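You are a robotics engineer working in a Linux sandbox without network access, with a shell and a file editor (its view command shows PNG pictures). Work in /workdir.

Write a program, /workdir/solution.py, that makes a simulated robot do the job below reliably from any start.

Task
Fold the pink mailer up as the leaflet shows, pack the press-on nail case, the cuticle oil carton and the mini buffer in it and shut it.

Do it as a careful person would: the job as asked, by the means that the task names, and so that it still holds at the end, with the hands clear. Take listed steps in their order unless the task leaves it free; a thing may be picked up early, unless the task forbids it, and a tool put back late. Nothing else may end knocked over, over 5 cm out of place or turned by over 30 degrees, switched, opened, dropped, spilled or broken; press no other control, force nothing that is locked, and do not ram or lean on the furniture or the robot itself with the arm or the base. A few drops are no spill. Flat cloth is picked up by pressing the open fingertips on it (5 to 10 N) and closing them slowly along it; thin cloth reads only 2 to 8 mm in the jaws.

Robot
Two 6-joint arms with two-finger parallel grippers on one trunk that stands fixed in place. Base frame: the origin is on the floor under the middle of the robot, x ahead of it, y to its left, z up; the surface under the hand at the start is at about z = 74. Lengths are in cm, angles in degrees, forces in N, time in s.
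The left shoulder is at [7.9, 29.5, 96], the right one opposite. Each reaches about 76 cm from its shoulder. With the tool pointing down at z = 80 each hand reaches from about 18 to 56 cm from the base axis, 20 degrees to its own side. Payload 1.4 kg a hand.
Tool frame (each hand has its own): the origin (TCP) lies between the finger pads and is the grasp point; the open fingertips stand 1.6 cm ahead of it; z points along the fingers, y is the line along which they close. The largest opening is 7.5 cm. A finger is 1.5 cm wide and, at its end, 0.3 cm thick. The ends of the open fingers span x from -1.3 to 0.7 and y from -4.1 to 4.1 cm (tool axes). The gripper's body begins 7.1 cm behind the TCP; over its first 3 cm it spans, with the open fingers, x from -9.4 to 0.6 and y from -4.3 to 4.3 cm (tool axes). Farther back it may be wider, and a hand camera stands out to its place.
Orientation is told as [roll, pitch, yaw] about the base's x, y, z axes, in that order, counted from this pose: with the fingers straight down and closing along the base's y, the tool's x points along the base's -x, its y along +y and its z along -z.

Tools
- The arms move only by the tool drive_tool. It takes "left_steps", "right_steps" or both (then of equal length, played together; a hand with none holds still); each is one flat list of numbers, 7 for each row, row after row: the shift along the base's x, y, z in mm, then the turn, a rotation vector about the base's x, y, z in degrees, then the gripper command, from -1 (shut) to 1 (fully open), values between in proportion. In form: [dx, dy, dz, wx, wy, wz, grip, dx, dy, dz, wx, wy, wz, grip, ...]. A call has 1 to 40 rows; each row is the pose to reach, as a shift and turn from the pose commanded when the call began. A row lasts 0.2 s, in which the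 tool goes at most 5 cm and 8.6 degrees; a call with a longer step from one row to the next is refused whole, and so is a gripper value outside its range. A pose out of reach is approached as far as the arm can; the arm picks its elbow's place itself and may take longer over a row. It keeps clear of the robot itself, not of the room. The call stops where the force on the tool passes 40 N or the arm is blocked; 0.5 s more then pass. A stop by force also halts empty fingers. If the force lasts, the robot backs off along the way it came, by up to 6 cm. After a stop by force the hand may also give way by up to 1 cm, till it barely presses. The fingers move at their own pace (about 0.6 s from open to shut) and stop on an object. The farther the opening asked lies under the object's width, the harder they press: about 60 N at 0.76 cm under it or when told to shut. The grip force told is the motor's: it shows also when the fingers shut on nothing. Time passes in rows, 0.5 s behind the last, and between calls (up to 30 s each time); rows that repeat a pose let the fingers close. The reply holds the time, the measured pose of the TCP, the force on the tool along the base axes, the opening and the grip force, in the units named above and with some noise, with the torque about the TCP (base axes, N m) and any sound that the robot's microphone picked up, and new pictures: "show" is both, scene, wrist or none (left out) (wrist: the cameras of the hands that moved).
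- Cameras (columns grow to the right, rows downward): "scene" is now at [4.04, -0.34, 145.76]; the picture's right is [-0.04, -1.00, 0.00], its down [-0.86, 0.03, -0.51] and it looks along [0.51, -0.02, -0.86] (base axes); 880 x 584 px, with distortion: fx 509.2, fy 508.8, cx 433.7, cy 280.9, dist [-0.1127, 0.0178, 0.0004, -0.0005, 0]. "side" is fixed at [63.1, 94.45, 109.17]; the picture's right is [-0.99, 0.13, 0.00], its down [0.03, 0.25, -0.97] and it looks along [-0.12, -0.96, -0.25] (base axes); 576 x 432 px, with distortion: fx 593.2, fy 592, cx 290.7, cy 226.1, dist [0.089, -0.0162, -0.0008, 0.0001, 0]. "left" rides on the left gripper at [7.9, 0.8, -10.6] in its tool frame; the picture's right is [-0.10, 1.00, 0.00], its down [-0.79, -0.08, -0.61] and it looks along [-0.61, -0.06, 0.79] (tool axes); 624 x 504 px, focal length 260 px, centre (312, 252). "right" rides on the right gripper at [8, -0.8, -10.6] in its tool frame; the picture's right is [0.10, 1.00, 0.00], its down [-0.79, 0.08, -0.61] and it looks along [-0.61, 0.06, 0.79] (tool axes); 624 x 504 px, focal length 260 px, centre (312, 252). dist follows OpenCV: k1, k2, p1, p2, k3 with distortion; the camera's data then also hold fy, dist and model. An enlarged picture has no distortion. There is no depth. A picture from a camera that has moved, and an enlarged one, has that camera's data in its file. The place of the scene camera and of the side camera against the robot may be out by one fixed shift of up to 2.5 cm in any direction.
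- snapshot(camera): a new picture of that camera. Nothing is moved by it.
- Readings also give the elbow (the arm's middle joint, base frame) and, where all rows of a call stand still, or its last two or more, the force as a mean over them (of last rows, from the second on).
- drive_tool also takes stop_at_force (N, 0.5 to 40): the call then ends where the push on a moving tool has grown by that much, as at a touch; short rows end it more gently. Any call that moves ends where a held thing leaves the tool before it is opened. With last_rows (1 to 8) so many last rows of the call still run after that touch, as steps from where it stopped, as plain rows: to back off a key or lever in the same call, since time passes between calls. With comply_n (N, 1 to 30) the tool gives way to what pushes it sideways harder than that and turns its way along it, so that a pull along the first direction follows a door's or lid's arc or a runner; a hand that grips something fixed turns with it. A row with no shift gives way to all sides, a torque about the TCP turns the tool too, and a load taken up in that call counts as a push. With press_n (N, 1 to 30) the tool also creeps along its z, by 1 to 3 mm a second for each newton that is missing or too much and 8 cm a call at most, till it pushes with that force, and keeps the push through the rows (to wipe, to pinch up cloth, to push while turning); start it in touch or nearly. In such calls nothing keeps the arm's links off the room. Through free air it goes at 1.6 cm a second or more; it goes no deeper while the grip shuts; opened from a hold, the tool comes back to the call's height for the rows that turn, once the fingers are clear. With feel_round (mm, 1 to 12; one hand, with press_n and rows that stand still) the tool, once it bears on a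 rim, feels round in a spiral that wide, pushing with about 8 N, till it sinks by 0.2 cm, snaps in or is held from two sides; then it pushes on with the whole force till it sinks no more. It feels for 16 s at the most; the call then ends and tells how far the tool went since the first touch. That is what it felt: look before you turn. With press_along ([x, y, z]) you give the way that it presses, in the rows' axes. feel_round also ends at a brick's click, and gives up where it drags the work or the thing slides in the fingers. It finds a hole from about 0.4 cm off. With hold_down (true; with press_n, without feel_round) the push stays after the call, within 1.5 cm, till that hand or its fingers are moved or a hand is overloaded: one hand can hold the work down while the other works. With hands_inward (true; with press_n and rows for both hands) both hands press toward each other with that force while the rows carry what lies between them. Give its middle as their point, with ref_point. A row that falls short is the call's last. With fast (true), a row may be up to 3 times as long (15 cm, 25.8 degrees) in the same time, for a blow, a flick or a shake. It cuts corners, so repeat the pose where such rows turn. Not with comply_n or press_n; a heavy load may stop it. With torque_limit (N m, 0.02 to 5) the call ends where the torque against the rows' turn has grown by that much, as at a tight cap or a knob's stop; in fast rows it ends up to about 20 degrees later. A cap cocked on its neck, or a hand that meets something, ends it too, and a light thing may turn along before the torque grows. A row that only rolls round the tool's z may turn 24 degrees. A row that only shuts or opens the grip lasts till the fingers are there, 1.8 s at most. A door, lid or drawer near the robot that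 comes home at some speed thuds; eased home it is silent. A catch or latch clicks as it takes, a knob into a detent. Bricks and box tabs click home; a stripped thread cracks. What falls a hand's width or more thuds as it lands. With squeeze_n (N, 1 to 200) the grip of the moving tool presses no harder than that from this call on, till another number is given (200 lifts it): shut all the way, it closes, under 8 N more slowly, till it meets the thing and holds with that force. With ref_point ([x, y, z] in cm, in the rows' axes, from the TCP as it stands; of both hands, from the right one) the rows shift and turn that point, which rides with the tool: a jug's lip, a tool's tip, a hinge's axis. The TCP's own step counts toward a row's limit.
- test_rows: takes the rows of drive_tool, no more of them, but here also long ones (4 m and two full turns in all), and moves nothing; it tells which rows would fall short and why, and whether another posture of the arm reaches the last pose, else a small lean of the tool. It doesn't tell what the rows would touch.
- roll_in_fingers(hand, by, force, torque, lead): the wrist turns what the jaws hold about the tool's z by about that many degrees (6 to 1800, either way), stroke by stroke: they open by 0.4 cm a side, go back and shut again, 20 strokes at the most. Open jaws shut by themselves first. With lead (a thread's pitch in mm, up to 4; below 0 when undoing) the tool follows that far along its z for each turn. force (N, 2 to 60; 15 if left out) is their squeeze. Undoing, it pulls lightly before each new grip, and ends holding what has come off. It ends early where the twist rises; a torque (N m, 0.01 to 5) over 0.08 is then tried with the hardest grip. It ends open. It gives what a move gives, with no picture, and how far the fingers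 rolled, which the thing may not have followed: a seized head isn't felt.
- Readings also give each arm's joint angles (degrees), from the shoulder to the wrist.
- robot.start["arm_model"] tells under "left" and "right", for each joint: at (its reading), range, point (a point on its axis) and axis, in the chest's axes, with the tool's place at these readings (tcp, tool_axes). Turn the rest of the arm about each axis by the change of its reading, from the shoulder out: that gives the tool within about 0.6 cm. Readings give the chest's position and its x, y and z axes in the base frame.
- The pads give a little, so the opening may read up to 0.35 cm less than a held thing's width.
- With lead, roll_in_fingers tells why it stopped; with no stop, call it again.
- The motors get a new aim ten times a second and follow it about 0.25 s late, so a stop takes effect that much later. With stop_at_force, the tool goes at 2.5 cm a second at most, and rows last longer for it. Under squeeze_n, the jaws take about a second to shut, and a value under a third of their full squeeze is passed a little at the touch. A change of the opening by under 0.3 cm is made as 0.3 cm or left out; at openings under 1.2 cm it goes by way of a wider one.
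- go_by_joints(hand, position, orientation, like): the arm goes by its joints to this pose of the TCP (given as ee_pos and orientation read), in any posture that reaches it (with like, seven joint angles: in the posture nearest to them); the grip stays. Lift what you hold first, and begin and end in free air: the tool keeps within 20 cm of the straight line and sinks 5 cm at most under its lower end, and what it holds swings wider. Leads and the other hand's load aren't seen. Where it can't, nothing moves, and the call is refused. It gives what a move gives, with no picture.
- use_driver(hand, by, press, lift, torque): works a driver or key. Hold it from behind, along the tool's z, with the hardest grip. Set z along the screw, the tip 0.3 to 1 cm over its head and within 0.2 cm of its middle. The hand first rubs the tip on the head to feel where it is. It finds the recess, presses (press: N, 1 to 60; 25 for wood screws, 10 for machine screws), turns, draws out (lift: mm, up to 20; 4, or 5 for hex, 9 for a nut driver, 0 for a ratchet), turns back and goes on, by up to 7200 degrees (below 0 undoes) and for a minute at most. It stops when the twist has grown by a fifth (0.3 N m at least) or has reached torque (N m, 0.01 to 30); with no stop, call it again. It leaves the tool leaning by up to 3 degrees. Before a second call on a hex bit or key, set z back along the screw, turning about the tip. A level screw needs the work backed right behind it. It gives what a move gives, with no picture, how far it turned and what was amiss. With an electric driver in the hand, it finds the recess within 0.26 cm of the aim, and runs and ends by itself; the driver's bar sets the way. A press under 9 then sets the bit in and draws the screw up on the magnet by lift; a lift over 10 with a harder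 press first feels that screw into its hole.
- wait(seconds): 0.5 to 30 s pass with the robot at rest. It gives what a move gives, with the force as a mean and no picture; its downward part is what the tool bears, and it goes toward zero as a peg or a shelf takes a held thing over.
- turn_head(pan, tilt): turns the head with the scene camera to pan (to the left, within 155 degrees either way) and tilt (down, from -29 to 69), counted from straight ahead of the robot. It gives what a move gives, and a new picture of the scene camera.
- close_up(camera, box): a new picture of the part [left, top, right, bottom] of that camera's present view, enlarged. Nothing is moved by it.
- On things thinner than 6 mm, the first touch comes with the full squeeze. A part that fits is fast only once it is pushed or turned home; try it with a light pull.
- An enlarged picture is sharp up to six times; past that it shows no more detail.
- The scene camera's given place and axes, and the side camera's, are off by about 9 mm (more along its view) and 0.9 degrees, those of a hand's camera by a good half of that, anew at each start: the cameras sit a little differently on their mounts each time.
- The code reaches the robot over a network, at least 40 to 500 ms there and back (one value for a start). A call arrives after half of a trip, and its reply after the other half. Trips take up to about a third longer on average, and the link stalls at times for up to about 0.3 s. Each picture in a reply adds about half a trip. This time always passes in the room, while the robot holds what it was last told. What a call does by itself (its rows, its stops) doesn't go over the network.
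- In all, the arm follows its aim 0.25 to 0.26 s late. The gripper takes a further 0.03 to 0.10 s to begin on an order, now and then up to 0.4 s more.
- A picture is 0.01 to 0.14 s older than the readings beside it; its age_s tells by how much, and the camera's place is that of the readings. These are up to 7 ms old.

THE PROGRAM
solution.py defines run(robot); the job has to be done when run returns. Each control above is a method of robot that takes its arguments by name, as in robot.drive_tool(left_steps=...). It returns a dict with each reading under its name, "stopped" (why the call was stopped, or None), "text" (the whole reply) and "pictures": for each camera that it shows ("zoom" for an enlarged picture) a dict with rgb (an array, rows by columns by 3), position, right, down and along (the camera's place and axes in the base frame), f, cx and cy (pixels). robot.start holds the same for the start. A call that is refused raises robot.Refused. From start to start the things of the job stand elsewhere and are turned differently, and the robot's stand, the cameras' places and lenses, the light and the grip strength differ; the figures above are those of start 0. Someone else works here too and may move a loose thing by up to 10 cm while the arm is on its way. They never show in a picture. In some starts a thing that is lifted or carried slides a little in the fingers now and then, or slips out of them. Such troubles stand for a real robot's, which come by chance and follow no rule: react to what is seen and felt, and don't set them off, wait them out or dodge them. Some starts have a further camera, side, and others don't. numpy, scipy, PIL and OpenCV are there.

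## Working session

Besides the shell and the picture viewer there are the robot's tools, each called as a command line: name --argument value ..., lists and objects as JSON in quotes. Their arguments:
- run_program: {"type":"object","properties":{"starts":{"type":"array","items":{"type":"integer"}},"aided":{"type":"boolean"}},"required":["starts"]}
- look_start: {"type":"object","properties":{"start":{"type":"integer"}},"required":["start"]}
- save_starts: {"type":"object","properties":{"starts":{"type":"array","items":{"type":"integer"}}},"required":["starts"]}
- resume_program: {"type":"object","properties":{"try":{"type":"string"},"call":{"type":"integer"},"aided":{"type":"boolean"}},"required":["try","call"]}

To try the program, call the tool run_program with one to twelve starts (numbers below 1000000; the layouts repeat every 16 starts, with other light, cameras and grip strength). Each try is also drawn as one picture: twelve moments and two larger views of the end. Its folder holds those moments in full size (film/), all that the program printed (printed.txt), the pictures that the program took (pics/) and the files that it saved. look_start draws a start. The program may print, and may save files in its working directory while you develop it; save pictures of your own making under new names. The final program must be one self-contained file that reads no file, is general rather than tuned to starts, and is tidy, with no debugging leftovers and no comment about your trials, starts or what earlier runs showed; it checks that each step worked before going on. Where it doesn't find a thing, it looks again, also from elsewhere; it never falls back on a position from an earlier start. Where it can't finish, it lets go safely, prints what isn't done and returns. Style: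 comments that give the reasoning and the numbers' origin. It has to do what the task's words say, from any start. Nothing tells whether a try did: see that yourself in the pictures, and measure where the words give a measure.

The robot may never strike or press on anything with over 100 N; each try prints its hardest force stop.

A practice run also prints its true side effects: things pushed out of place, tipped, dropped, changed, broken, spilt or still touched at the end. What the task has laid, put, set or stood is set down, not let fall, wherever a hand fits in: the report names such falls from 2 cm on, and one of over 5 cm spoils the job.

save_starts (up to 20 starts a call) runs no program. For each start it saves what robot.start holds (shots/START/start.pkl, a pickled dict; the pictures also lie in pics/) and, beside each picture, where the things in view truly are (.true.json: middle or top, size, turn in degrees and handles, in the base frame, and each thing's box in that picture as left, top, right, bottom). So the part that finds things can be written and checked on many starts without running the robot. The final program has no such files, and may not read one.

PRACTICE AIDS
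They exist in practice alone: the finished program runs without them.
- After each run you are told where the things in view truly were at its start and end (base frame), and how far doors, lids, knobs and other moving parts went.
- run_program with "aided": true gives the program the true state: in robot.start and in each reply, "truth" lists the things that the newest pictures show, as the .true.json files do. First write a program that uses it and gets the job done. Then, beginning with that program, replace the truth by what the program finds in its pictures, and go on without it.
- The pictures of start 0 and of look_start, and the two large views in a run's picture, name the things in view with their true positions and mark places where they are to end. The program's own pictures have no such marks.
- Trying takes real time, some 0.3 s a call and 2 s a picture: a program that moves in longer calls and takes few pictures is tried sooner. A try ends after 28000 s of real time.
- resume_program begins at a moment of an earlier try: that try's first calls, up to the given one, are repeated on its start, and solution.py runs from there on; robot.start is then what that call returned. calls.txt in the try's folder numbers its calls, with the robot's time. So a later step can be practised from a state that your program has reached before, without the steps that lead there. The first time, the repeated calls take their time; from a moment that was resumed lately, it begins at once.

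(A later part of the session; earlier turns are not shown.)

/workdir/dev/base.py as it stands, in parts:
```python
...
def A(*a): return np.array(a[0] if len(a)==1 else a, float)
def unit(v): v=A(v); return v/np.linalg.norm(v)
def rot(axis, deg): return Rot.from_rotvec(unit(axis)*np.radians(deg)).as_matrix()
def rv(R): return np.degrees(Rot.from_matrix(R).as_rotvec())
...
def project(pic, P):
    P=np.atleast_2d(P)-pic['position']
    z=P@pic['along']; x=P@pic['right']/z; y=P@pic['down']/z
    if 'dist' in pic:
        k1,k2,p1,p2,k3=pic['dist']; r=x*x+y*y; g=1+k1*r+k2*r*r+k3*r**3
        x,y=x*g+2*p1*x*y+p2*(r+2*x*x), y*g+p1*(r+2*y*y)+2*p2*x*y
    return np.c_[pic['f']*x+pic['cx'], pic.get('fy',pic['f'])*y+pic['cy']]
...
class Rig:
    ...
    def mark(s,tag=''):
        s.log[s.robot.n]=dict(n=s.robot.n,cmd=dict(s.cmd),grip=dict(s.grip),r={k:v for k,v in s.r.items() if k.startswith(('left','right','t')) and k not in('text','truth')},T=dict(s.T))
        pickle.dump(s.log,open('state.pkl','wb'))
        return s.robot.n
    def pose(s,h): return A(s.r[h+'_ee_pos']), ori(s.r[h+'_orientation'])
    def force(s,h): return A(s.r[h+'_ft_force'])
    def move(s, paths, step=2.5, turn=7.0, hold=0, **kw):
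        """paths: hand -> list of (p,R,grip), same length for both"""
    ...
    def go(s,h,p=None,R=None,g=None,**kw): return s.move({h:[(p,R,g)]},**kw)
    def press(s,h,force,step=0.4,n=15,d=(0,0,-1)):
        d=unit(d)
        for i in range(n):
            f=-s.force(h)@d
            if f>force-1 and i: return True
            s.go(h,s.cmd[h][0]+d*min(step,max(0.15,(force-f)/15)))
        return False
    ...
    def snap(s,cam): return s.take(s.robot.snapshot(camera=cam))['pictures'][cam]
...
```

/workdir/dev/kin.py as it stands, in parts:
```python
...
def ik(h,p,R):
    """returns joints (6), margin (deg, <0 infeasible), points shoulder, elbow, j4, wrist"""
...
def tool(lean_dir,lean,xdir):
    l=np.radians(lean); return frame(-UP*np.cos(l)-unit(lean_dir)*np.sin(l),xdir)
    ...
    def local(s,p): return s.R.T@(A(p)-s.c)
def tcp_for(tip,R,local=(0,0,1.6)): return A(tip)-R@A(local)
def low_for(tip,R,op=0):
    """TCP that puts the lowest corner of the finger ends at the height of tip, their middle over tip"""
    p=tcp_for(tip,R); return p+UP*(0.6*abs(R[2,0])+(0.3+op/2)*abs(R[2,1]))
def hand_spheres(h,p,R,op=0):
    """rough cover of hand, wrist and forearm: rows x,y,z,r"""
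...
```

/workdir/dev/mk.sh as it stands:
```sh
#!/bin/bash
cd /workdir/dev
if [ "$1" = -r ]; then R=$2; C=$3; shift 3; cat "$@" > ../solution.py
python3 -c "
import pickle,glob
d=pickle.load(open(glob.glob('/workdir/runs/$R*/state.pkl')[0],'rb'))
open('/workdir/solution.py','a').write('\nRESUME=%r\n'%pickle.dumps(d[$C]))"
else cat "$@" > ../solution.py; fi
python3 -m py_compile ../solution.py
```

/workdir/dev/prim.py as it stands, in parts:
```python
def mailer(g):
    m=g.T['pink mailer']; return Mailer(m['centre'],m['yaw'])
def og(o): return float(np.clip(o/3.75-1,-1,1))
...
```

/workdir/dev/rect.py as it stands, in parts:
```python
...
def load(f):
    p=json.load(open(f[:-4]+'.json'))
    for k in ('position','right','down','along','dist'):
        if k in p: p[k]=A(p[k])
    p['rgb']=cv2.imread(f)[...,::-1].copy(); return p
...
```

```bash
cd /workdir; cat dev/e2.py dev/t.py dev/rect.py dev/mont.py dev/top.py; cat shots/12/pics/*scene.true.json | head -150; ls start0/pics
```

```text
def run(robot):
    g=Rig(robot); g.snap('scene'); M=mailer(g)
    h='right'
    def tip(h): p,R=g.pose(h); return M.local(p+R[:,2]*1.6)
    def rep(t):
        a=g.angles(); m=g.T['pink mailer']
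        print(t,tip(h),g.r[h+'_opening'],g.force(h).round(),[a.get(k) for k in ('fw','rfe')],m['centre'],m['yaw'],m['tilt'])
    out=-M.v; u0=4; H=M.at(u0,-5.9,0.15)
    def dirn(t): return out*np.cos(np.radians(t))+UP*np.sin(np.radians(t))
    def pose(t,r,beta=0):
        d=dirn(t); b=np.radians(beta)
        R=frame(-d*np.cos(b)-M.u*np.sin(b),M.u)
        return tcp_for(H+r*d,R),R
    g.go(h,g.cmd[h][0]+UP*6)
    for goal in (60,45,30):
        a=g.angles()['fw']
        g.move({h:[(*pose(a,9),og(4)),(*pose(a,3.3),og(4))]},hold=1,squeeze_n=200)
        g.go(h,None,None,-1,hold=2)
        r=g.move({h:[pose(b,3.3) for b in np.linspace(a,goal,8)]},hold=1); rep(f'bent {goal}')
        g.move({h:[pose(b,3.3) for b in np.linspace(goal,goal+22,4)]})
        g.go(h,None,None,og(5),hold=2); g.go(h,*pose(goal+22,9)); rep('   rest'); M=mailer(g); H=M.at(u0,-5.9,0.15); out=-M.v
        if r.get('short'): break
    a=g.angles()['fw']
    R=tool(out,10,out)
    def heel(t,pre):
        # the wall's top edge on the heel slope, 2 cm up from the tip
        c=A(-2.6,0,-0.4) if t<125 else A(-0.6,0,1.6)+A(-2,0,-2)*0
        return H+dirn(t)*(6.3-pre)-R@A(-2.6,0,-0.4),R,-1
    g.move({h:[(heel(a,-3)[0]+UP*4,R,-1),heel(a,-1.5)]}); rep('above')
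    for t in (a,90,110,130,150,165,175):
        g.go(h,*heel(t,1.0),step=1); rep(f'heel {t}')
    g.move({h:[heel(t,-0.5) for t in (150,120,90,70)]+[heel(70,-4)]},show='scene'); rep('rest'); print('mark',g.mark())
from base import *
import re
exec(open('kin.py').read())
from scipy.optimize import least_squares
D=[]
for R,y,z,xs,t in pickle.load(open('../runs/007_start9/probe.pkl','rb')):
    m=re.search(r"\(row (\d+): ([^;]*); short by ([\d.]+) cm",t)
    if not m or 'body' not in m[2]: continue
    x=xs[int(m[1])-1]+0.4
    if int(m[1])==1: continue
    D.append((R,A(x,y,z),hand_spheres('right',A(x,y,z),R)))
print(len(D))
def dist(b,S,cam=True):
    lo=A(-50,-50,b[1]);hi=A(b[0],50,b[2])
    d=np.linalg.norm(np.maximum(0,np.maximum(lo-S[:,:3],S[:,:3]-hi)),axis=1)-S[:,3]
    return d
f=lambda b:A([dist(b,S).min()-b[3] for R,p,S in D])
r=least_squares(f,[17,84,89,1],loss='soft_l1',f_scale=.5); print(r.x,np.percentile(r.fun,[2,10,25,50,75,90,98]))
for (R,p,S),e in zip(D,r.fun):
    if abs(e)>1.0: print(p,e.round(1),dist(r.x,S).argmin(),S[dist(r.x,S).argmin()])
print('---')
def dist(b,S):
    lo=A(-50,-50,b[1]);hi=A(b[0],50,b[2])
    q=np.maximum(lo-S[:,:3],S[:,:3]-hi)
    return np.linalg.norm(np.maximum(0,q),axis=1)+np.minimum(0,q.max(1))-S[:,3]
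r=least_squares(f,[15,84,89,1],loss='soft_l1',f_scale=.5,bounds=([10,70,85,0],[20,88,95,4])); print(r.x,np.percentile(r.fun,[2,10,25,50,75,90,98]))
idx=A([dist(r.x,S).argmin() for R,p,S in D])
for i in np.unique(idx): print(i,(idx==i).sum(),np.sort(r.fun[idx==i]).round(1))
print('===')
M=Mailer((37.9,-7.5),-111)
for h,R,u in (('left',tool(-M.v,20,-M.u),-6),('right',tool(-M.v,20,M.u),6)):
  for z in (12,8,7,1.5):
    p=low_for(M.at(u,-13.5,z),R); S=hand_spheres(h,p,R); d=dist(r.x,S); print(h,p,d.min(),d.argmin(),S[d.argmin()],ik(h,p,R)[:2])
for (R,p,S),e in zip(D,r.fun):
    if abs(e)>1.0: print(p,e.round(1),ik('right',p,R)[0])
from base import *
import glob
def load(f):
    p=json.load(open(f[:-4]+'.json'))
    for k in ('position','right','down','along','dist'):
        if k in p: p[k]=A(p[k])
    p['rgb']=cv2.imread(f)[...,::-1].copy(); return p
if __name__=='__main__':
    y=np.radians(-82); c=A(38.7,-20.9,74.25)
    u=A(np.cos(y),np.sin(y),0); v=A(-np.sin(y),np.cos(y),0)
    S=24
    X,Y=np.meshgrid(np.arange(-26*S,26*S)/S,np.arange(32*S,-15*S,-1)/S)
    P=c+X.reshape(-1,1)*u+Y.reshape(-1,1)*v
    p=load('/workdir/runs/003_start4/pics/030_zoom.png')
    q=project(p,P).astype(np.float32).reshape(*X.shape,2)
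    im=cv2.remap(p['rgb'][...,::-1].copy(),q,None,cv2.INTER_CUBIC)
    cv2.imwrite('/workdir/v/rect.png',im)
import sys,cv2,numpy as np
def mont(files,cols,w,out='/workdir/v/m.png',gain=1.0):
    ims=[]
    for f in files:
        im=cv2.imread(f) if isinstance(f,str) else f
        im=cv2.resize(im,(w,int(im.shape[0]*w/im.shape[1])),interpolation=cv2.INTER_AREA)
        im=cv2.convertScaleAbs(im,alpha=gain)
        if isinstance(f,str): cv2.putText(im,f.split('/')[-1][:-4],(4,16),0,.5,(0,0,255),1)
        ims.append(im)
    h=max(i.shape[0] for i in ims)
    ims=[np.pad(i,((0,h-i.shape[0]),(0,0),(0,0))) for i in ims]
    while len(ims)%cols: ims.append(np.zeros_like(ims[0]))
    cv2.imwrite(out,np.vstack([np.hstack(ims[r:r+cols]) for r in range(0,len(ims),cols)]))
if __name__=='__main__': mont(sys.argv[3:],int(sys.argv[1]),int(sys.argv[2]))
from rect import *
tiles=[]
S=3
X,Y=np.meshgrid(np.arange(95*S,-10*S,-1)/S,np.arange(50*S,-80*S,-1)/S,indexing='ij')
P=np.c_[X.ravel(),Y.ravel(),np.full(X.size,74.)]
for s in range(16):
    d=glob.glob(f'/workdir/runs/0[12][90]_start{s}/pics/002_scene.png'); d=[x for x in d if '/019_' in x or '/020_' in x][0]
    out=np.zeros((*X.shape,3),np.uint8)
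    for f in (d.replace('002_','003_'),d):
        p=load(f); q=project(p,P).astype(np.float32).reshape(*X.shape,2)
        Pc=P-p['position']; ok=(np.hypot(Pc@p['right'],Pc@p['down'])<1.3*(Pc@p['along'])).reshape(X.shape)
        im=cv2.remap(p['rgb'][...,::-1].copy(),q,None,cv2.INTER_AREA)
        m=(im.sum(2)>0)&ok; out[m]=im[m]
    for x in range(0,100,20): out[(95-x)*S,::4]=255
    for y in range(-60,60,20): out[::4,(50-y)*S]=255
    cv2.putText(out,str(s),(5,25),0,0.9,(0,255,255),2)
    tiles.append(out)
cv2.imwrite('/workdir/v/m.png',np.vstack([np.hstack(tiles[i:i+4]) for i in range(0,16,4)]))
{"time_s": 0.0, "things": [{"name": "pink mailer", "centre": [37.9, -7.5, 74.1], "size": [19.6, 11.8, 0.3], "yaw": -111.0, "tilt": 0, "foot_top_z": [74.0, 74.3], "box": [405, 279, 541, 379]}, {"name": "press-on nail case", "centre": [72.3, 16.5, 75.2], "size": [8.5, 5.2, 1.6], "yaw": -54.0, "tilt": 0, "foot_top_z": [74.4, 76.0], "box": [308, 148, 359, 189]}, {"name": "pink mailer inside", "top": [38.2, -7.6, 74.3], "size": [15.2, 9.1], "yaw": -111.0}, {"name": "cuticle oil carton", "centre": [66.5, 12.3, 75.2], "size": [11.0, 1.8, 1.7], "yaw": -54.0, "tilt": 0, "foot_top_z": [74.4, 76.1], "box": [326, 171, 381, 210]}, {"name": "mini buffer", "centre": [61.9, 9.1, 75.2], "size": [7.5, 2.4, 1.6], "yaw": -54.0, "tilt": 0, "foot_top_z": [74.4, 76.0], "box": [351, 193, 392, 225]}, {"name": "pink mailer front wall", "centre": [29.5, -4.2, 74.1], "moves": "turns", "axis": [0.36, 0.93, 0.0], "pivot": [32.4, -5.3, 74.1], "now": 0.0, "shut_open": [90.0, 0.0], "box": [392, 341, 526, 417]}, {"name": "pink mailer right front ear", "centre": [25.2, -15.5, 74.1], "handles": [[24.8, -17.6, 74.1]], "moves": "turns", "axis": [-0.93, 0.36, 0.0], "pivot": [25.9, -13.0, 74.1], "now": -0.0, "shut_open":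 [90.0, 0.0], "box": [516, 378, 560, 420]}, {"name": "pink mailer right outer wall", "centre": [33.2, -19.6, 74.1], "moves": "turns", "axis": [-0.93, 0.36, 0.0], "pivot": [34.3, -16.6, 74.1], "now": -0.0, "shut_open": [90.0, 0.0], "box": [527, 316, 583, 391]}, {"name": "pink mailer right wall top", "centre": [31.9, -22.8, 74.1], "moves": "turns", "axis": [-0.93, 0.36, 0.0], "pivot": [32.0, -22.5, 74.1], "now": 0.0, "shut_open": [90.0, 0.0], "box": [569, 323, 585, 389]}, {"name": "pink mailer left front ear", "centre": [33.9, 7.1, 74.1], "handles": [[35.1, 8.9, 74.1]], "moves": "turns", "axis": [0.93, -0.36, 0.0], "pivot": [32.8, 4.7, 74.1], "now": -0.0, "shut_open": [90.0, 0.0], "box": [364, 335, 407, 377]}, {"name": "pink mailer left inner wall", "centre": [45.1, 11.1, 74.1], "handles": [[45.9, 13.3, 74.1]], "moves": "turns", "axis": [0.93, -0.36, 0.0], "pivot": [44.0, 8.2, 74.1], "now": 0.0, "shut_open": [90.0, 0.0], "box": [330, 263, 388, 328]}, {"name": "pink mailer back wall", "centre": [46.3, -10.7, 74.1], "moves": "turns", "axis": [-0.36, -0.93, 0.0], "pivot": [43.4, -9.6, 74.1], "now": -0.0, "shut_open": [90.0, 0.0], "box": [430, 250, 542, 311]}, {"name": "pink mailer left wall top", "centre": [43.8, 7.9, 74.1], "moves": "turns", "axis": [0.93, -0.36, 0.0], "pivot": [43.7, 7.6, 74.1], "now": 0.0, "shut_open": [90.0, 0.0], "box": [364, 270, 392, 329]}, {"name": "pink mailer right back ear", "centre": [41.8, -22.0, 74.1], "handles": [[40.7, -23.8, 74.1]], "moves": "turns", "axis": [-0.93, 0.36, 0.0], "pivot": [42.9, -19.6, 74.1], "now": 0.0, "shut_open": [90.0, 0.0], "box": [542, 286, 580, 318]}, {"name": "pink mailer right inner wall", "centre": [30.7, -26.0, 74.1], "handles": [[29.8, -28.2, 74.1]], "moves": "turns", "axis": [-0.93, 0.36, 0.0], "pivot": [31.8, -23.1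, 74.1], "now": 0.0, "shut_open": [90.0, 0.0], "box": [572, 325, 623, 400]}, {"name": "pink mailer left outer wall", "centre": [42.6, 4.7, 74.1], "moves": "turns", "axis": [0.93, -0.36, 0.0], "pivot": [41.4, 1.7, 74.1], "now": -0.0, "shut_open": [90.0, 0.0], "box": [367, 269, 429, 342]}]}000_left.json
000_left.png
000_right.json
000_right.png
000_scene.json
000_scene.png
000_side.json
000_side.png
```

View /workdir/start0/pics/000_scene.png

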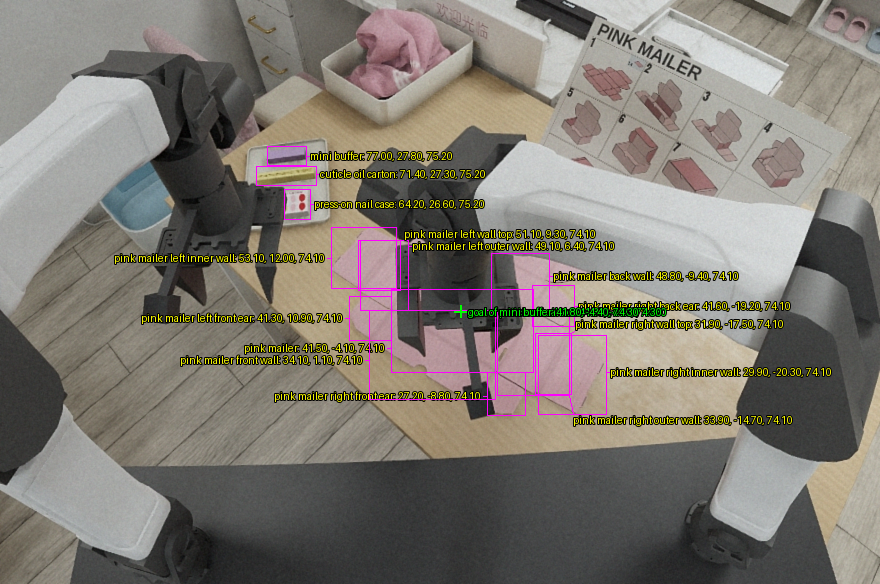

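```bash
cd /workdir; python3 dev/top.py 2>&1 | tail -3 || true; cd dev; python3 top.py; ls ../runs | tail -50 | tr '\n' ' '; ls ../runs/003_start4/pics | tr '\n' ' '
```

```text
002_start4 003_start4 004_start4 005_start12 006_start12 007_start9 008_start12 009_start12 010_start12 011_start9 012_start9 013_start9 014_start9 015_start9 016_start9 017_start12 018_start12 019_start0 019_start1 019_start2 019_start3 019_start4 019_start5 019_start6 019_start7 020_start10 020_start11 020_start12 020_start13 020_start14 020_start15 020_start8 020_start9 021_start12 022_start12 023_start12 024_start12 025_start12 026_start12 027_start12 028_start12 000_left.json 000_left.png 000_right.json 000_right.png 000_scene.json 000_scene.png 000_side.json 000_side.png 004_zoom.json 004_zoom.png 005_zoom.json 005_zoom.png 007_zoom.json 007_zoom.png 008_zoom.json 008_zoom.png 011_zoom.json 011_zoom.png 012_zoom.json 012_zoom.png 014_zoom.json 014_zoom.png 015_zoom.json 015_zoom.png 018_zoom.json 018_zoom.png 019_zoom.json 019_zoom.png 021_zoom.json 021_zoom.png 022_zoom.json 022_zoom.png 023_left.json 023_left.png 024_left.json 024_left.png 025_scene.json 025_scene.png 026_zoom.json 026_zoom.png 027_zoom.json 027_zoom.png 028_zoom.json 028_zoom.png 029_zoom.json 029_zoom.png 030_zoom.json 030_zoom.png 
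```

View /workdir/v/m.png

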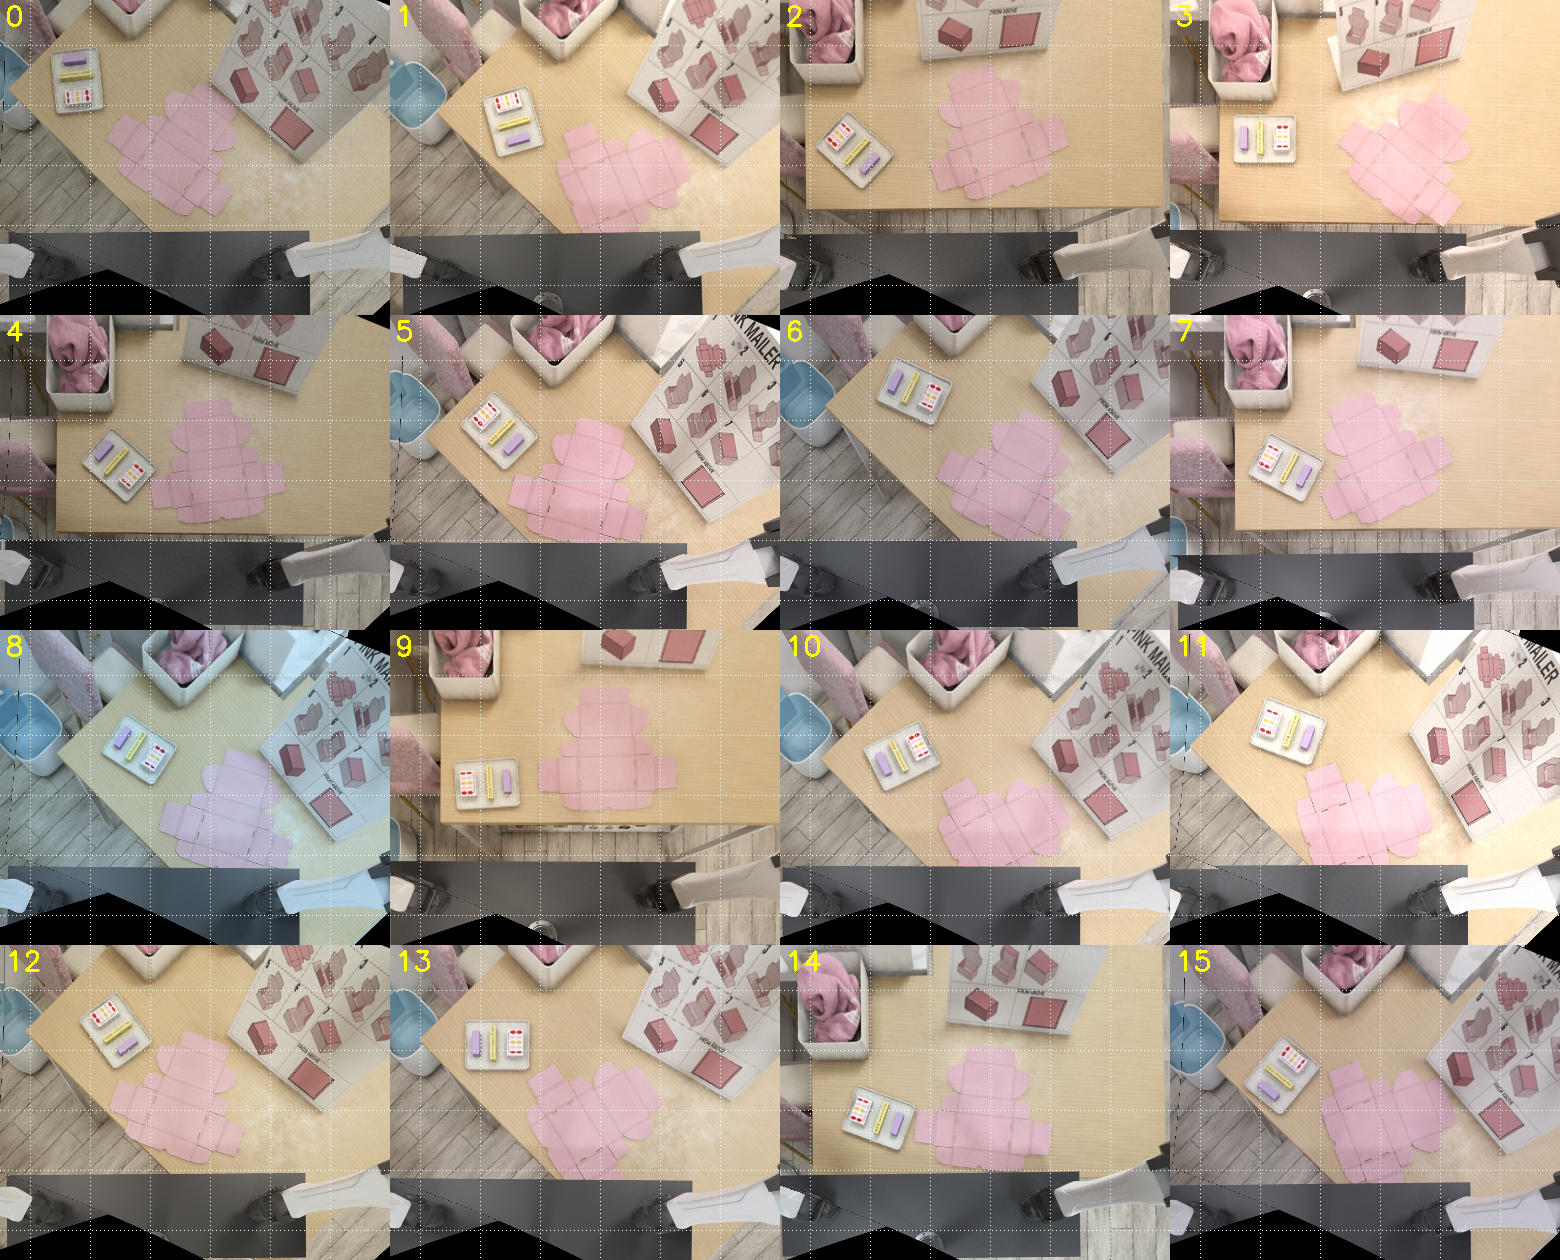

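```bash
cd /workdir/dev
cat > model.py <<'E'
TABLE, CARD = 74.0, 0.3
def _panels():
    """name -> (parent, a point of its crease, outward direction, outline), in the flat blank's (u, v)."""
    def rect(u0, u1, v0, v1): return [(u0, v0), (u1, v0), (u1, v1), (u0, v1)]
    P = {'base': (None, (0, 0), (1, 0), rect(-9.82, 9.82, -5.9, 5.9)),
         'front': ('base', (0, -5.9), (0, -1), rect(-9.48, 9.48, -12.2, -5.9)),
         'back': ('base', (0, 5.9), (0, 1), rect(-9.48, 9.48, 5.9, 12.2)),
         'lid': ('back', (0, 12.2), (0, 1), rect(-8.73, 8.73, 12.2, 23.6)),
         'tuck': ('lid', (0, 23.6), (0, 1), [(-8.17, 23.6), (8.17, 23.6), (8.17, 27.5), (6.4, 29.3), (-6.4, 29.3), (-8.17, 27.5)])}
    ear = [(9.5, 6.1), (14.95, 6.1), (14.95, 10.3), (12.35, 11.75), (9.5, 11.75)]
    wing = [(8.73 + 5.27 * np.sin(a), 17.6 - 5.2 * np.cos(a)) for a in np.radians(range(0, 91, 18))] + [(14, 21.1), (8.73, 23)]
    for s, n in ((1, 'R'), (-1, 'L')):
        def side(pts, t=1): return [(s * u, t * v) for u, v in pts]
        P['fear' + n] = ('front', (s * 9.5, 0), (s, 0), side(ear, -1))
        P['bear' + n] = ('back', (s * 9.5, 0), (s, 0), side(ear))
        P['wing' + n] = ('lid', (s * 8.73, 0), (s, 0), side(wing))
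        P['outer' + n] = ('base', (s * 9.82, 0), (s, 0), side(rect(9.82, 16.12, -5.9, 5.9)))
        P['top' + n] = ('outer' + n, (s * 16.12, 0), (s, 0), side(rect(16.12, 16.82, -5.6, 5.6)))
        P['inner' + n] = ('top' + n, (s * 16.82, 0), (s, 0), side([(16.82, -5.6), (22.85, -5.3), (22.85, 5.3), (16.82, 5.6)]))
    return P
PANELS = _panels()
class Mailer:
    """Place of the base (its middle and turn) and the fold angle of every crease."""
    def __init__(s, c, yaw, **ang):
        s.c = A(c[0], c[1], TABLE); s.yaw = yaw; s.R = rot(UP, yaw); s.u, s.v = s.R[:, 0], s.R[:, 1]; s.ang = ang; s._f = {}
    def but(s, **ang): return Mailer(s.c, s.yaw, **{**s.ang, **ang})
    def at(s, u, v, z=0): return s.c + s.R @ A(u, v, z)
    def dir(s, u, v, z=0): return s.R @ unit((u, v, z))
    def local(s, p): return (A(p) - s.c) @ s.R
    def frame(s, name):
        if name not in s._f:
            parent, o, d, _ = PANELS[name]
            if parent is None: s._f[name] = s.R, s.c + UP * CARD / 2
            else:
                R, t = s.frame(parent); o = A(*o, 0); Q = R @ rot((d[1], -d[0], 0), s.ang.get(name, 0))
                s._f[name] = Q, t + R @ o - Q @ o
        return s._f[name]
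    def on(s, name, u, v, w=0):
        R, t = s.frame(name); return t + R @ A(u, v, w)
    def outline(s, name, w=0):
        R, t = s.frame(name); P = A(PANELS[name][3]); return t + np.c_[P, np.full(len(P), w)] @ R.T
    def gap(s, name, X):
        """Distance of the points X from the panel's card."""
        R, t = s.frame(name); L = (X - t) @ R; P = A(PANELS[name][3]); E = np.roll(P, -1, 0) - P
        D = L[:, None, :2] - P; k = np.clip((D * E).sum(2) / (E * E).sum(1), 0, 1)
        edge = np.linalg.norm(D - k[..., None] * E, axis=2).min(1)
        cr = E[:, 0] * D[..., 1] - E[:, 1] * D[..., 0]
        edge[(cr > 0).all(1) | (cr < 0).all(1)] = 0
        return np.hypot(edge, L[:, 2]) - CARD / 2
E
python3 - <<'E'
import sys; sys.path.insert(0,'/workdir/dev')
from rect import *
UP=A(0,0,1)
exec(open('model.py').read())
y=np.radians(-82); c=A(38.7,-20.9,74.3)
u=A(np.cos(y),np.sin(y),0); v=A(-np.sin(y),np.cos(y),0)
p=load('/workdir/runs/003_start4/pics/030_zoom.png')
S=28
X,Y=np.meshgrid(np.arange(-26*S,26*S)/S,np.arange(32*S,-15*S,-1)/S)
P=c+X.reshape(-1,1)*u+Y.reshape(-1,1)*v
q=project(p,P).astype(np.float32).reshape(*X.shape,2)
im=cv2.remap(p['rgb'][...,::-1].copy(),q,None,cv2.INTER_CUBIC)
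im=cv2.convertScaleAbs(im,alpha=2.0,beta=-170)
cv2.imwrite('/workdir/v/rect.png',im)
E
```

```text
(no output)
```

View /workdir/v/rect.png

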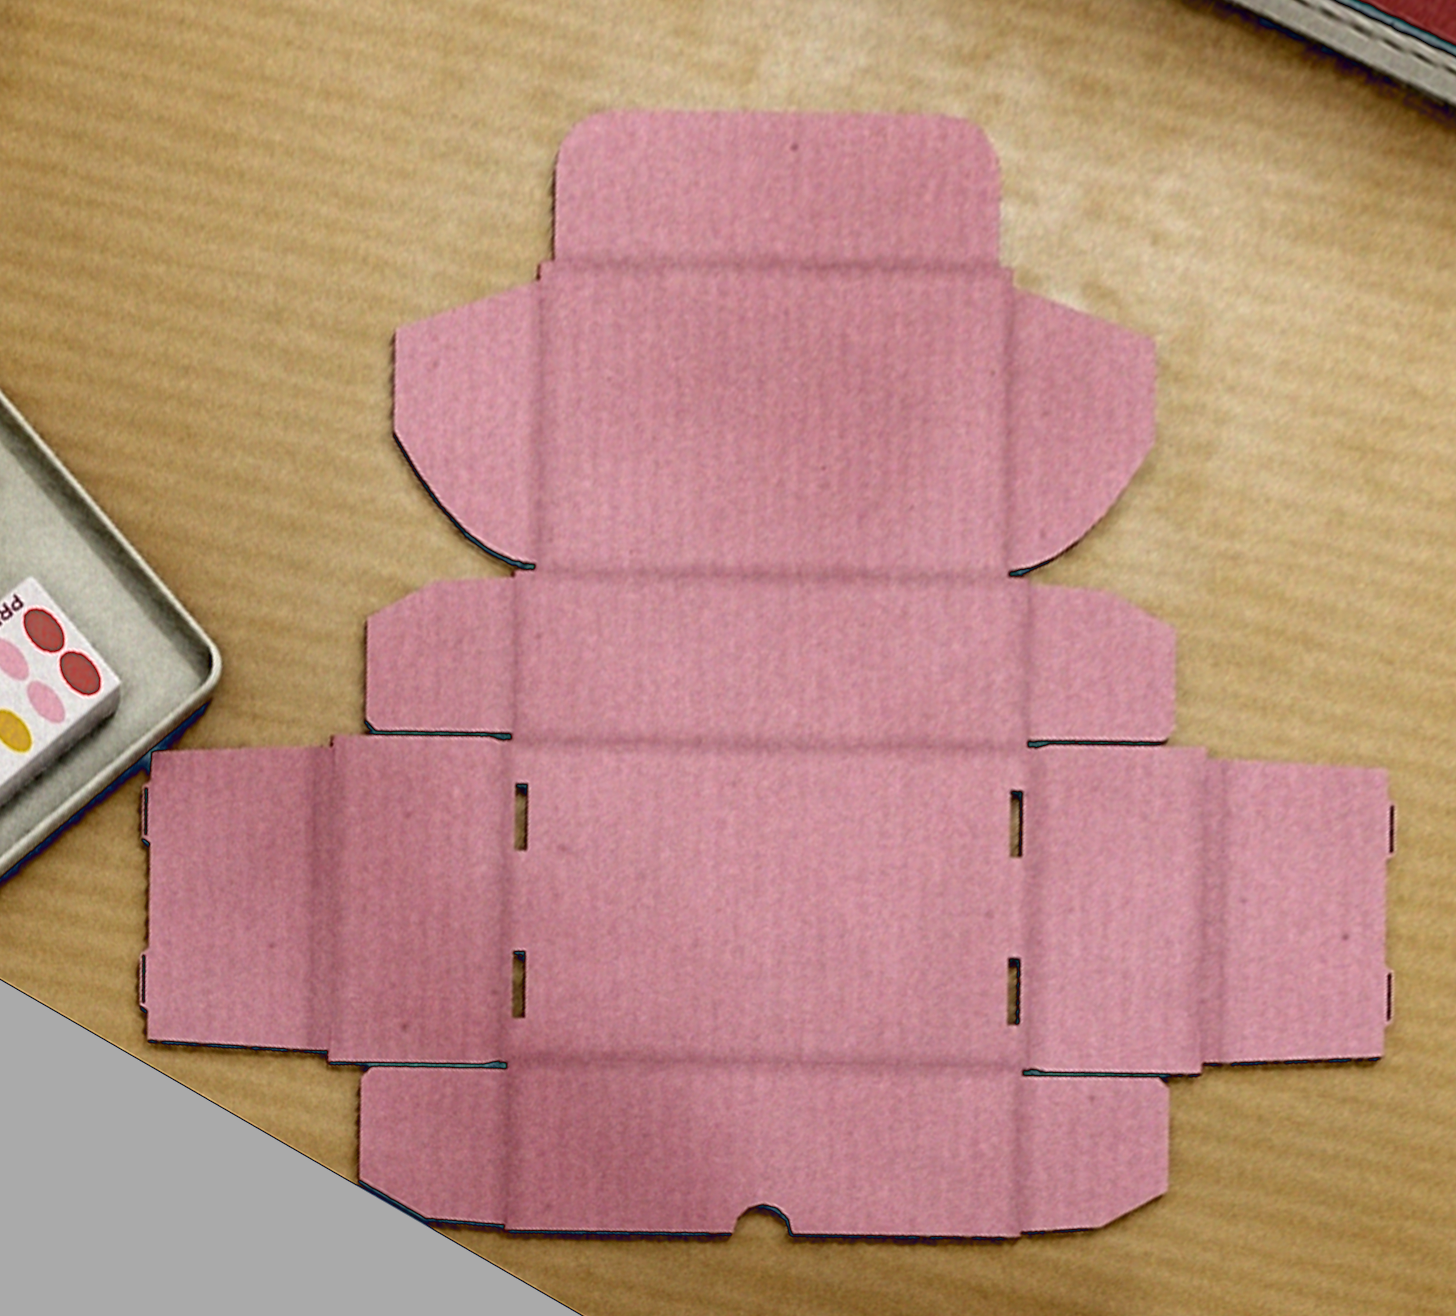

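```bash
cd /workdir/dev; python3 - <<'E'
s=open('model.py').read()
s=s.replace("wing = [(8.73 + 5.27 * np.sin(a), 17.6 - 5.2 * np.cos(a)) for a in np.radians(range(0, 91, 18))] + [(14, 21.1), (8.73, 23)]","wing = [(8.73 + 5.27 * k, 12.4 + 5.0 * k ** 1.8) for k in np.linspace(0, 1, 6)] + [(14, 21.1), (8.73, 23)]")
open('model.py','w').write(s)
k=open('kin.py').read()
a=k.index('class Mailer'); b=k.index('def tcp_for')
k=k[:a]+k[b:]
k+='''
def fk(h,q):
    sg=1 if h=='right' else -1
    az,q2,q3,q4,q5,q6=np.radians(q)*A(sg,1,1,1,1,sg)
    er=A(np.cos(az),np.sin(az),0); et=A(-er[1],er[0],0)
    def d(a): return er*np.cos(a)-UP*np.sin(a)
    ph3=q2+q3-np.pi/2; ph=ph3+q4; lat=sg*(np.pi/2-q5)
    W=A(6,-30*sg,96)+2*er+26.4*d(q2-np.pi/2)+24.5*d(ph3)+6*d(ph3-np.pi/2)+7.39*d(ph)
    z=d(ph)*np.cos(lat)+et*np.sin(lat); x0=-d(ph-np.pi/2)
    R=frame(z,rot(z,np.degrees(q6))@x0)
    return W+16.63*R[:,2]+4.39*R[:,0],R
def plate_gap(S):
    q=np.maximum(A(-50,-50,79.5)-S[:,:3],S[:,:3]-A(16.1,50,85.4))
    return (np.linalg.norm(np.maximum(0,q),axis=1)+np.minimum(0,q.max(1))-S[:,3]).min()
def clear(h,p,R,op,M,skip=(),first=4):
    """joint margin, table gap, plate gap, nearest panel (finger ends left out)"""
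    S=hand_spheres(h,p,R,op)[first:]; m=ik(h,p,R)[1]
    g={n:(M.gap(n,S[:,:3])-S[:,3]).min() for n in PANELS if n not in skip}; n=min(g,key=g.get)
    return m,(S[:,2]-S[:,3]).min()-TABLE,plate_gap(S),g[n],n
'''
open('kin.py','w').write(k)
E
cat > lib.py <<'E'
import os
_d=os.path.dirname(os.path.abspath(__file__))
for _f in ('base','kin','model'): exec(open(f'{_d}/{_f}.py').read())
E
cat > t.py <<'E'
from lib import *
for h in ('left','right'):
    R=tool(A(1,2,0),30,A(-1,.3,0)); p=A(35,5,80); q=ik(h,p,R)[0]; p2,R2=fk(h,q); print(p2-p,rv(R2@R.T))
def wingpose(M,beta,flip,pt=(10.5,18.5)):
    Rw,t=M.frame('wingR'); b=np.radians(beta)
    z=-Rw@A(np.cos(b),np.sin(b),0); R=frame(z,Rw[:,1]*flip)
    return tcp_for(M.on('wingR',*pt),R),R
for c,yaw in (((34.6,-12.1),-148),((38,-18),-135),((44,-22),-135),((40,-20),-110)):
  M=Mailer(c,yaw); print(c,yaw)
  for flip in (1,-1):
    for beta in (0,20,40):
        out=[]
        for th,om,li in ((0,50,0),(30,35,0),(60,15,0),(90,0,0),(120,0,0),(145,0,0),(165,-20,0),(165,0,-35)):
            N=M.but(back=th,wingR=om,lid=li); p,R=wingpose(N,beta,flip)
            r=clear('right',p,R,0.3,N,('wingR','lid')); out.append('%4d/%4.1f/%4.1f'%(r[0],min(r[1],r[2]),r[3]))
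        print(flip,beta,' '.join(out))
E
python3 t.py
```

```text
[ 0.  0. -0.] [ 0.  0. -0.]
[-3.52 -3.92 -0.42] [-0. -0. -0.]
(34.6, -12.1) -148
1 0  -13/ 4.3/ 4.4  -45/ 0.1/ 3.2  -97/-4.5/ 1.9 -102/-6.9/ 2.0 -108/-5.8/ 0.1 -103/-5.7/-1.4  -94/-5.8/ 0.4  -99/-5.9/-1.5
1 20  -39/ 4.1/ 6.8  -41/ 4.0/ 5.8  -61/ 0.3/ 4.8 -105/-2.6/ 4.8 -118/-6.7/-2.2  -75/-5.8/ 0.4  -51/-5.6/ 2.1  -75/-5.9/-0.7
1 40  -59/ 3.4/ 6.0  -56/ 5.4/ 6.1  -39/ 2.7/ 6.3  -31/-0.5/ 6.3  -57/-3.8/ 6.3  -21/-4.7/ 2.9  -47/-5.5/ 3.6  -30/-4.7/ 2.6
-1 0   29/ 4.3/ 7.0    1/ 1.3/ 7.1  -74/-0.5/ 3.5 -132/-3.0/ 2.8 -132/-6.3/-0.9  -97/-5.5/ 1.5  -60/-5.4/ 3.0 -101/-5.4/-0.4
-1 20   44/ 2.5/ 4.8   23/ 2.2/ 4.9    2/-1.1/ 5.0   -9/-1.8/ 5.0  -17/-4.3/ 5.0   -3/-3.7/ 5.0    7/-5.2/ 4.0  -13/-3.5/ 3.8
-1 40   29/-0.6/ 2.0   42/ 5.7/ 2.1   24/ 2.3/ 2.3    9/ 2.0/ 2.3    5/ 0.4/ 2.3   19/-3.7/ 2.3   23/-5.6/ 2.2   12/-4.2/ 2.3
(38, -18) -135
1 0  -38/ 4.3/ 4.4  -42/ 4.1/ 3.2  -50/-3.1/ 1.9  -62/-4.0/ 2.0  -66/-5.8/ 0.5  -75/-5.7/-1.4    6/-3.0/ 0.4  -76/-4.9/-1.5
1 20  -59/ 4.1/ 6.8  -54/ 7.1/ 5.8  -25/ 5.6/ 4.8   11/ 3.2/ 4.8  -11/-1.3/ 3.7  -81/-5.6/ 0.4  -70/-4.1/ 2.1  -67/-5.9/-0.7
1 40  -46/ 3.4/ 6.0  -34/ 9.3/ 6.1   -8/ 9.5/ 6.3   11/ 6.3/ 6.3  -11/ 2.2/ 6.3 -113/-5.2/-1.6 -105/-5.5/-0.5 -104/-3.6/-0.5
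-1 0   49/ 4.3/ 7.0   33/ 7.7/ 7.1   10/ 3.7/ 3.5  -32/ 1.7/ 2.8  -87/-0.5/ 2.4 -110/-6.0/ 1.5  -84/-4.3/ 3.0 -106/-5.5/-0.4
-1 20   31/ 2.5/ 4.8   38/ 9.4/ 4.9   26/ 7.2/ 5.0   17/ 6.5/ 5.0  -15/ 3.0/ 5.0 -122/-6.4/-1.6 -101/-5.0/-3.0 -123/-5.0/-1.9
-1 40  -20/-0.6/ 2.0   28/ 9.6/ 2.1   39/ 9.6/ 2.3   28/ 7.1/ 2.3   -3/ 1.7/ 2.3  -61/-2.4/ 2.3  -15/-4.6/ 2.2  -48/-1.9/ 2.3
(44, -22) -135
1 0  -39/ 4.3/ 4.4  -43/ 4.1/ 3.2  -50/ 2.3/ 1.9  -62/ 1.9/ 2.0  -42/-1.2/ 0.5  -51/-2.9/-1.4   18/ 0.3/ 0.4  -53/-3.2/-1.5
1 20  -60/ 4.1/ 6.8  -54/ 7.1/ 5.8  -27/ 5.7/ 4.8    7/ 6.3/ 4.8    8/ 2.7/ 3.7  -42/-4.0/ 0.4  -13/-0.3/ 2.1  -26/-3.2/-0.7
1 40  -45/ 3.4/ 6.0  -34/ 9.3/ 6.1   -9/ 9.5/ 6.3   11/10.0/ 6.3    4/ 5.7/ 6.3  -62/-1.9/ 2.9  -65/-2.3/ 3.6  -28/-0.7/ 2.6
-1 0   49/ 4.3/ 7.0   39/ 7.7/ 7.1   20/ 3.7/ 3.5  -13/ 2.7/ 2.8  -44/-0.5/ 2.4  -76/-5.5/ 1.5   -4/-1.3/ 3.0  -72/-5.4/-0.4
-1 20    1/ 2.5/ 4.8   38/ 9.4/ 4.9   26/ 8.4/ 5.0   21/ 7.8/ 5.0    0/ 7.0/ 5.0  -82/-0.9/ 5.0  -71/-2.2/ 4.0  -56/ 0.5/ 3.8
-1 40  -66/-0.6/ 2.0   11/ 9.6/ 2.1   39/13.3/ 2.3   42/12.8/ 2.3    6/ 7.3/ 2.3  -52/ 1.6/ 2.3  -52/-2.5/ 2.2   -8/ 4.1/ 2.3
(40, -20) -110
1 0  -61/ 4.3/ 4.4  -51/ 4.1/ 3.2  -11/ 2.3/ 1.9 -158/-0.3/ 2.0 -168/-1.4/ 0.5 -175/-3.8/-1.4   24/ 0.7/ 0.4 -177/-5.5/-1.5
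1 20  -44/ 4.1/ 6.8  -26/ 7.1/ 5.8   16/ 5.7/ 4.8   21/ 6.3/ 4.8   16/ 4.0/ 3.7    9/ 0.7/ 0.4   21/-1.1/ 2.1   14/-0.4/-0.7
1 40  -58/ 3.4/ 6.0  -15/ 9.3/ 6.1   16/ 9.5/ 6.3   37/10.0/ 6.3   30/ 7.6/ 6.3   10/ 0.5/ 2.9    6/-2.3/ 3.6   16/ 2.4/ 2.6
-1 0   17/ 4.3/ 7.0   30/ 7.7/ 7.1    5/ 3.7/ 3.5 -151/ 2.7/ 2.8 -169/ 2.5/ 2.4 -186/ 1.2/ 1.5  -25/ 2.3/ 3.0 -184/-1.0/-0.4
-1 20  -55/ 2.5/ 4.8   20/ 9.4/ 4.9   22/ 8.4/ 5.0    4/ 7.8/ 5.0  -11/ 7.0/ 5.0  -36/ 0.1/ 5.0  -55/-1.7/ 4.0  -24/ 2.4/ 3.8
-1 40 -114/-0.6/ 2.0  -35/ 9.6/ 2.1   11/13.3/ 2.3   26/13.4/ 2.3   20/11.4/ 2.3  -11/ 1.5/ 2.3  -65/-3.5/ 2.2    0/ 4.4/ 2.3
```

```bash
cd /workdir/dev; cat >> prim.py <<'E'
SHORT={'fw':'front','bw':'back','lfe':'fearL','rfe':'fearR','lbe':'bearL','rbe':'bearR','low':'outerL','row':'outerR','lwt':'topL','rwt':'topR','liw':'innerL','riw':'innerR','l':'lid','llw':'wingL','rlw':'wingR','tf':'tuck'}
def true(g):
    m=g.T['pink mailer']
    a={SHORT[''.join(w[0] for w in n.split()[2:])]:t['now'] for n,t in g.T.items() if 'now' in t and n.startswith('pink mailer')}
    return Mailer(m['centre'],m['yaw'],**a)
def tip(g,h):
    p,R=g.pose(h); return p+R[:,2]*1.6
def rep(g,tag,hs=('right',)):
    M=true(g); m=g.T['pink mailer']
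    print(g.mark(),tag,M.c[:2],M.yaw,m['tilt'] or '',{k:round(v) for k,v in M.ang.items() if abs(v)>1.5},*[f"{h[0]}{M.local(tip(g,h)).round(1)} o{g.r[h+'_opening']} F{(g.force(h)@M.R).round()}" for h in hs])
    return M
E
sed -i 's/^def mailer(g):/def mailer_old(g):/' prim.py
cat > e2.py <<'E'
def run(robot):
    g=Rig(robot); g.snap('scene'); M=rep(g,'start',('left','right'))
    R=tool(A(-.5,1,0),30,A(-1,0,0)); 
    p=low_for(M.at(-5,1,0.3),R,0)
    R=tool(A(0,1,0),25,A(0,1,0)); p=low_for(M.at(-7,1,0.3),R,7.5); print(ik('left',p,R)[:2])
    g.move({'left':[(A(*g.cmd['left'][0][:2],92),None,1),(p+UP*14,R,1),(p+UP*1.0,R,1)]},hold=1,squeeze_n=200)
    g.press('left',20); M=rep(g,'held',('left',))
    def ear(e,up=0):
        N=M.but(fearR=e); Re,_=N.frame('fearR'); R=frame(Re@A(-0.25,1,0),Re[:,0]); return tcp_for(N.on('fearR',12.6,-8.5-up),R),R
    e0=M.ang['fearR']
    print([ik('right',*ear(e))[1].round() for e in (-90,-60,-30,0,60,120)])
    g.move({'right':[(g.cmd['right'][0]+UP*3,None,og(4)),(*ear(e0,8),og(4)),(*ear(e0),og(4))]},hold=1)
    g.go('right',None,None,-1,hold=2); rep(g,'pinched')
    for e in (-15,-30,-45,-60):
        g.move({'right':[ear(e+7),ear(e)]},hold=1); rep(g,f'ear {e}'); print(g.r['right_ft_torque'])
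    g.move({'right':[ear(e) for e in (-50,-40,-30)]})
    g.go('right',None,None,og(5),hold=2,show='both'); rep(g,'open')
E
./mk.sh -r 027 120 base.py kin.py model.py prim.py e2.py
```

```text
(no output)
```

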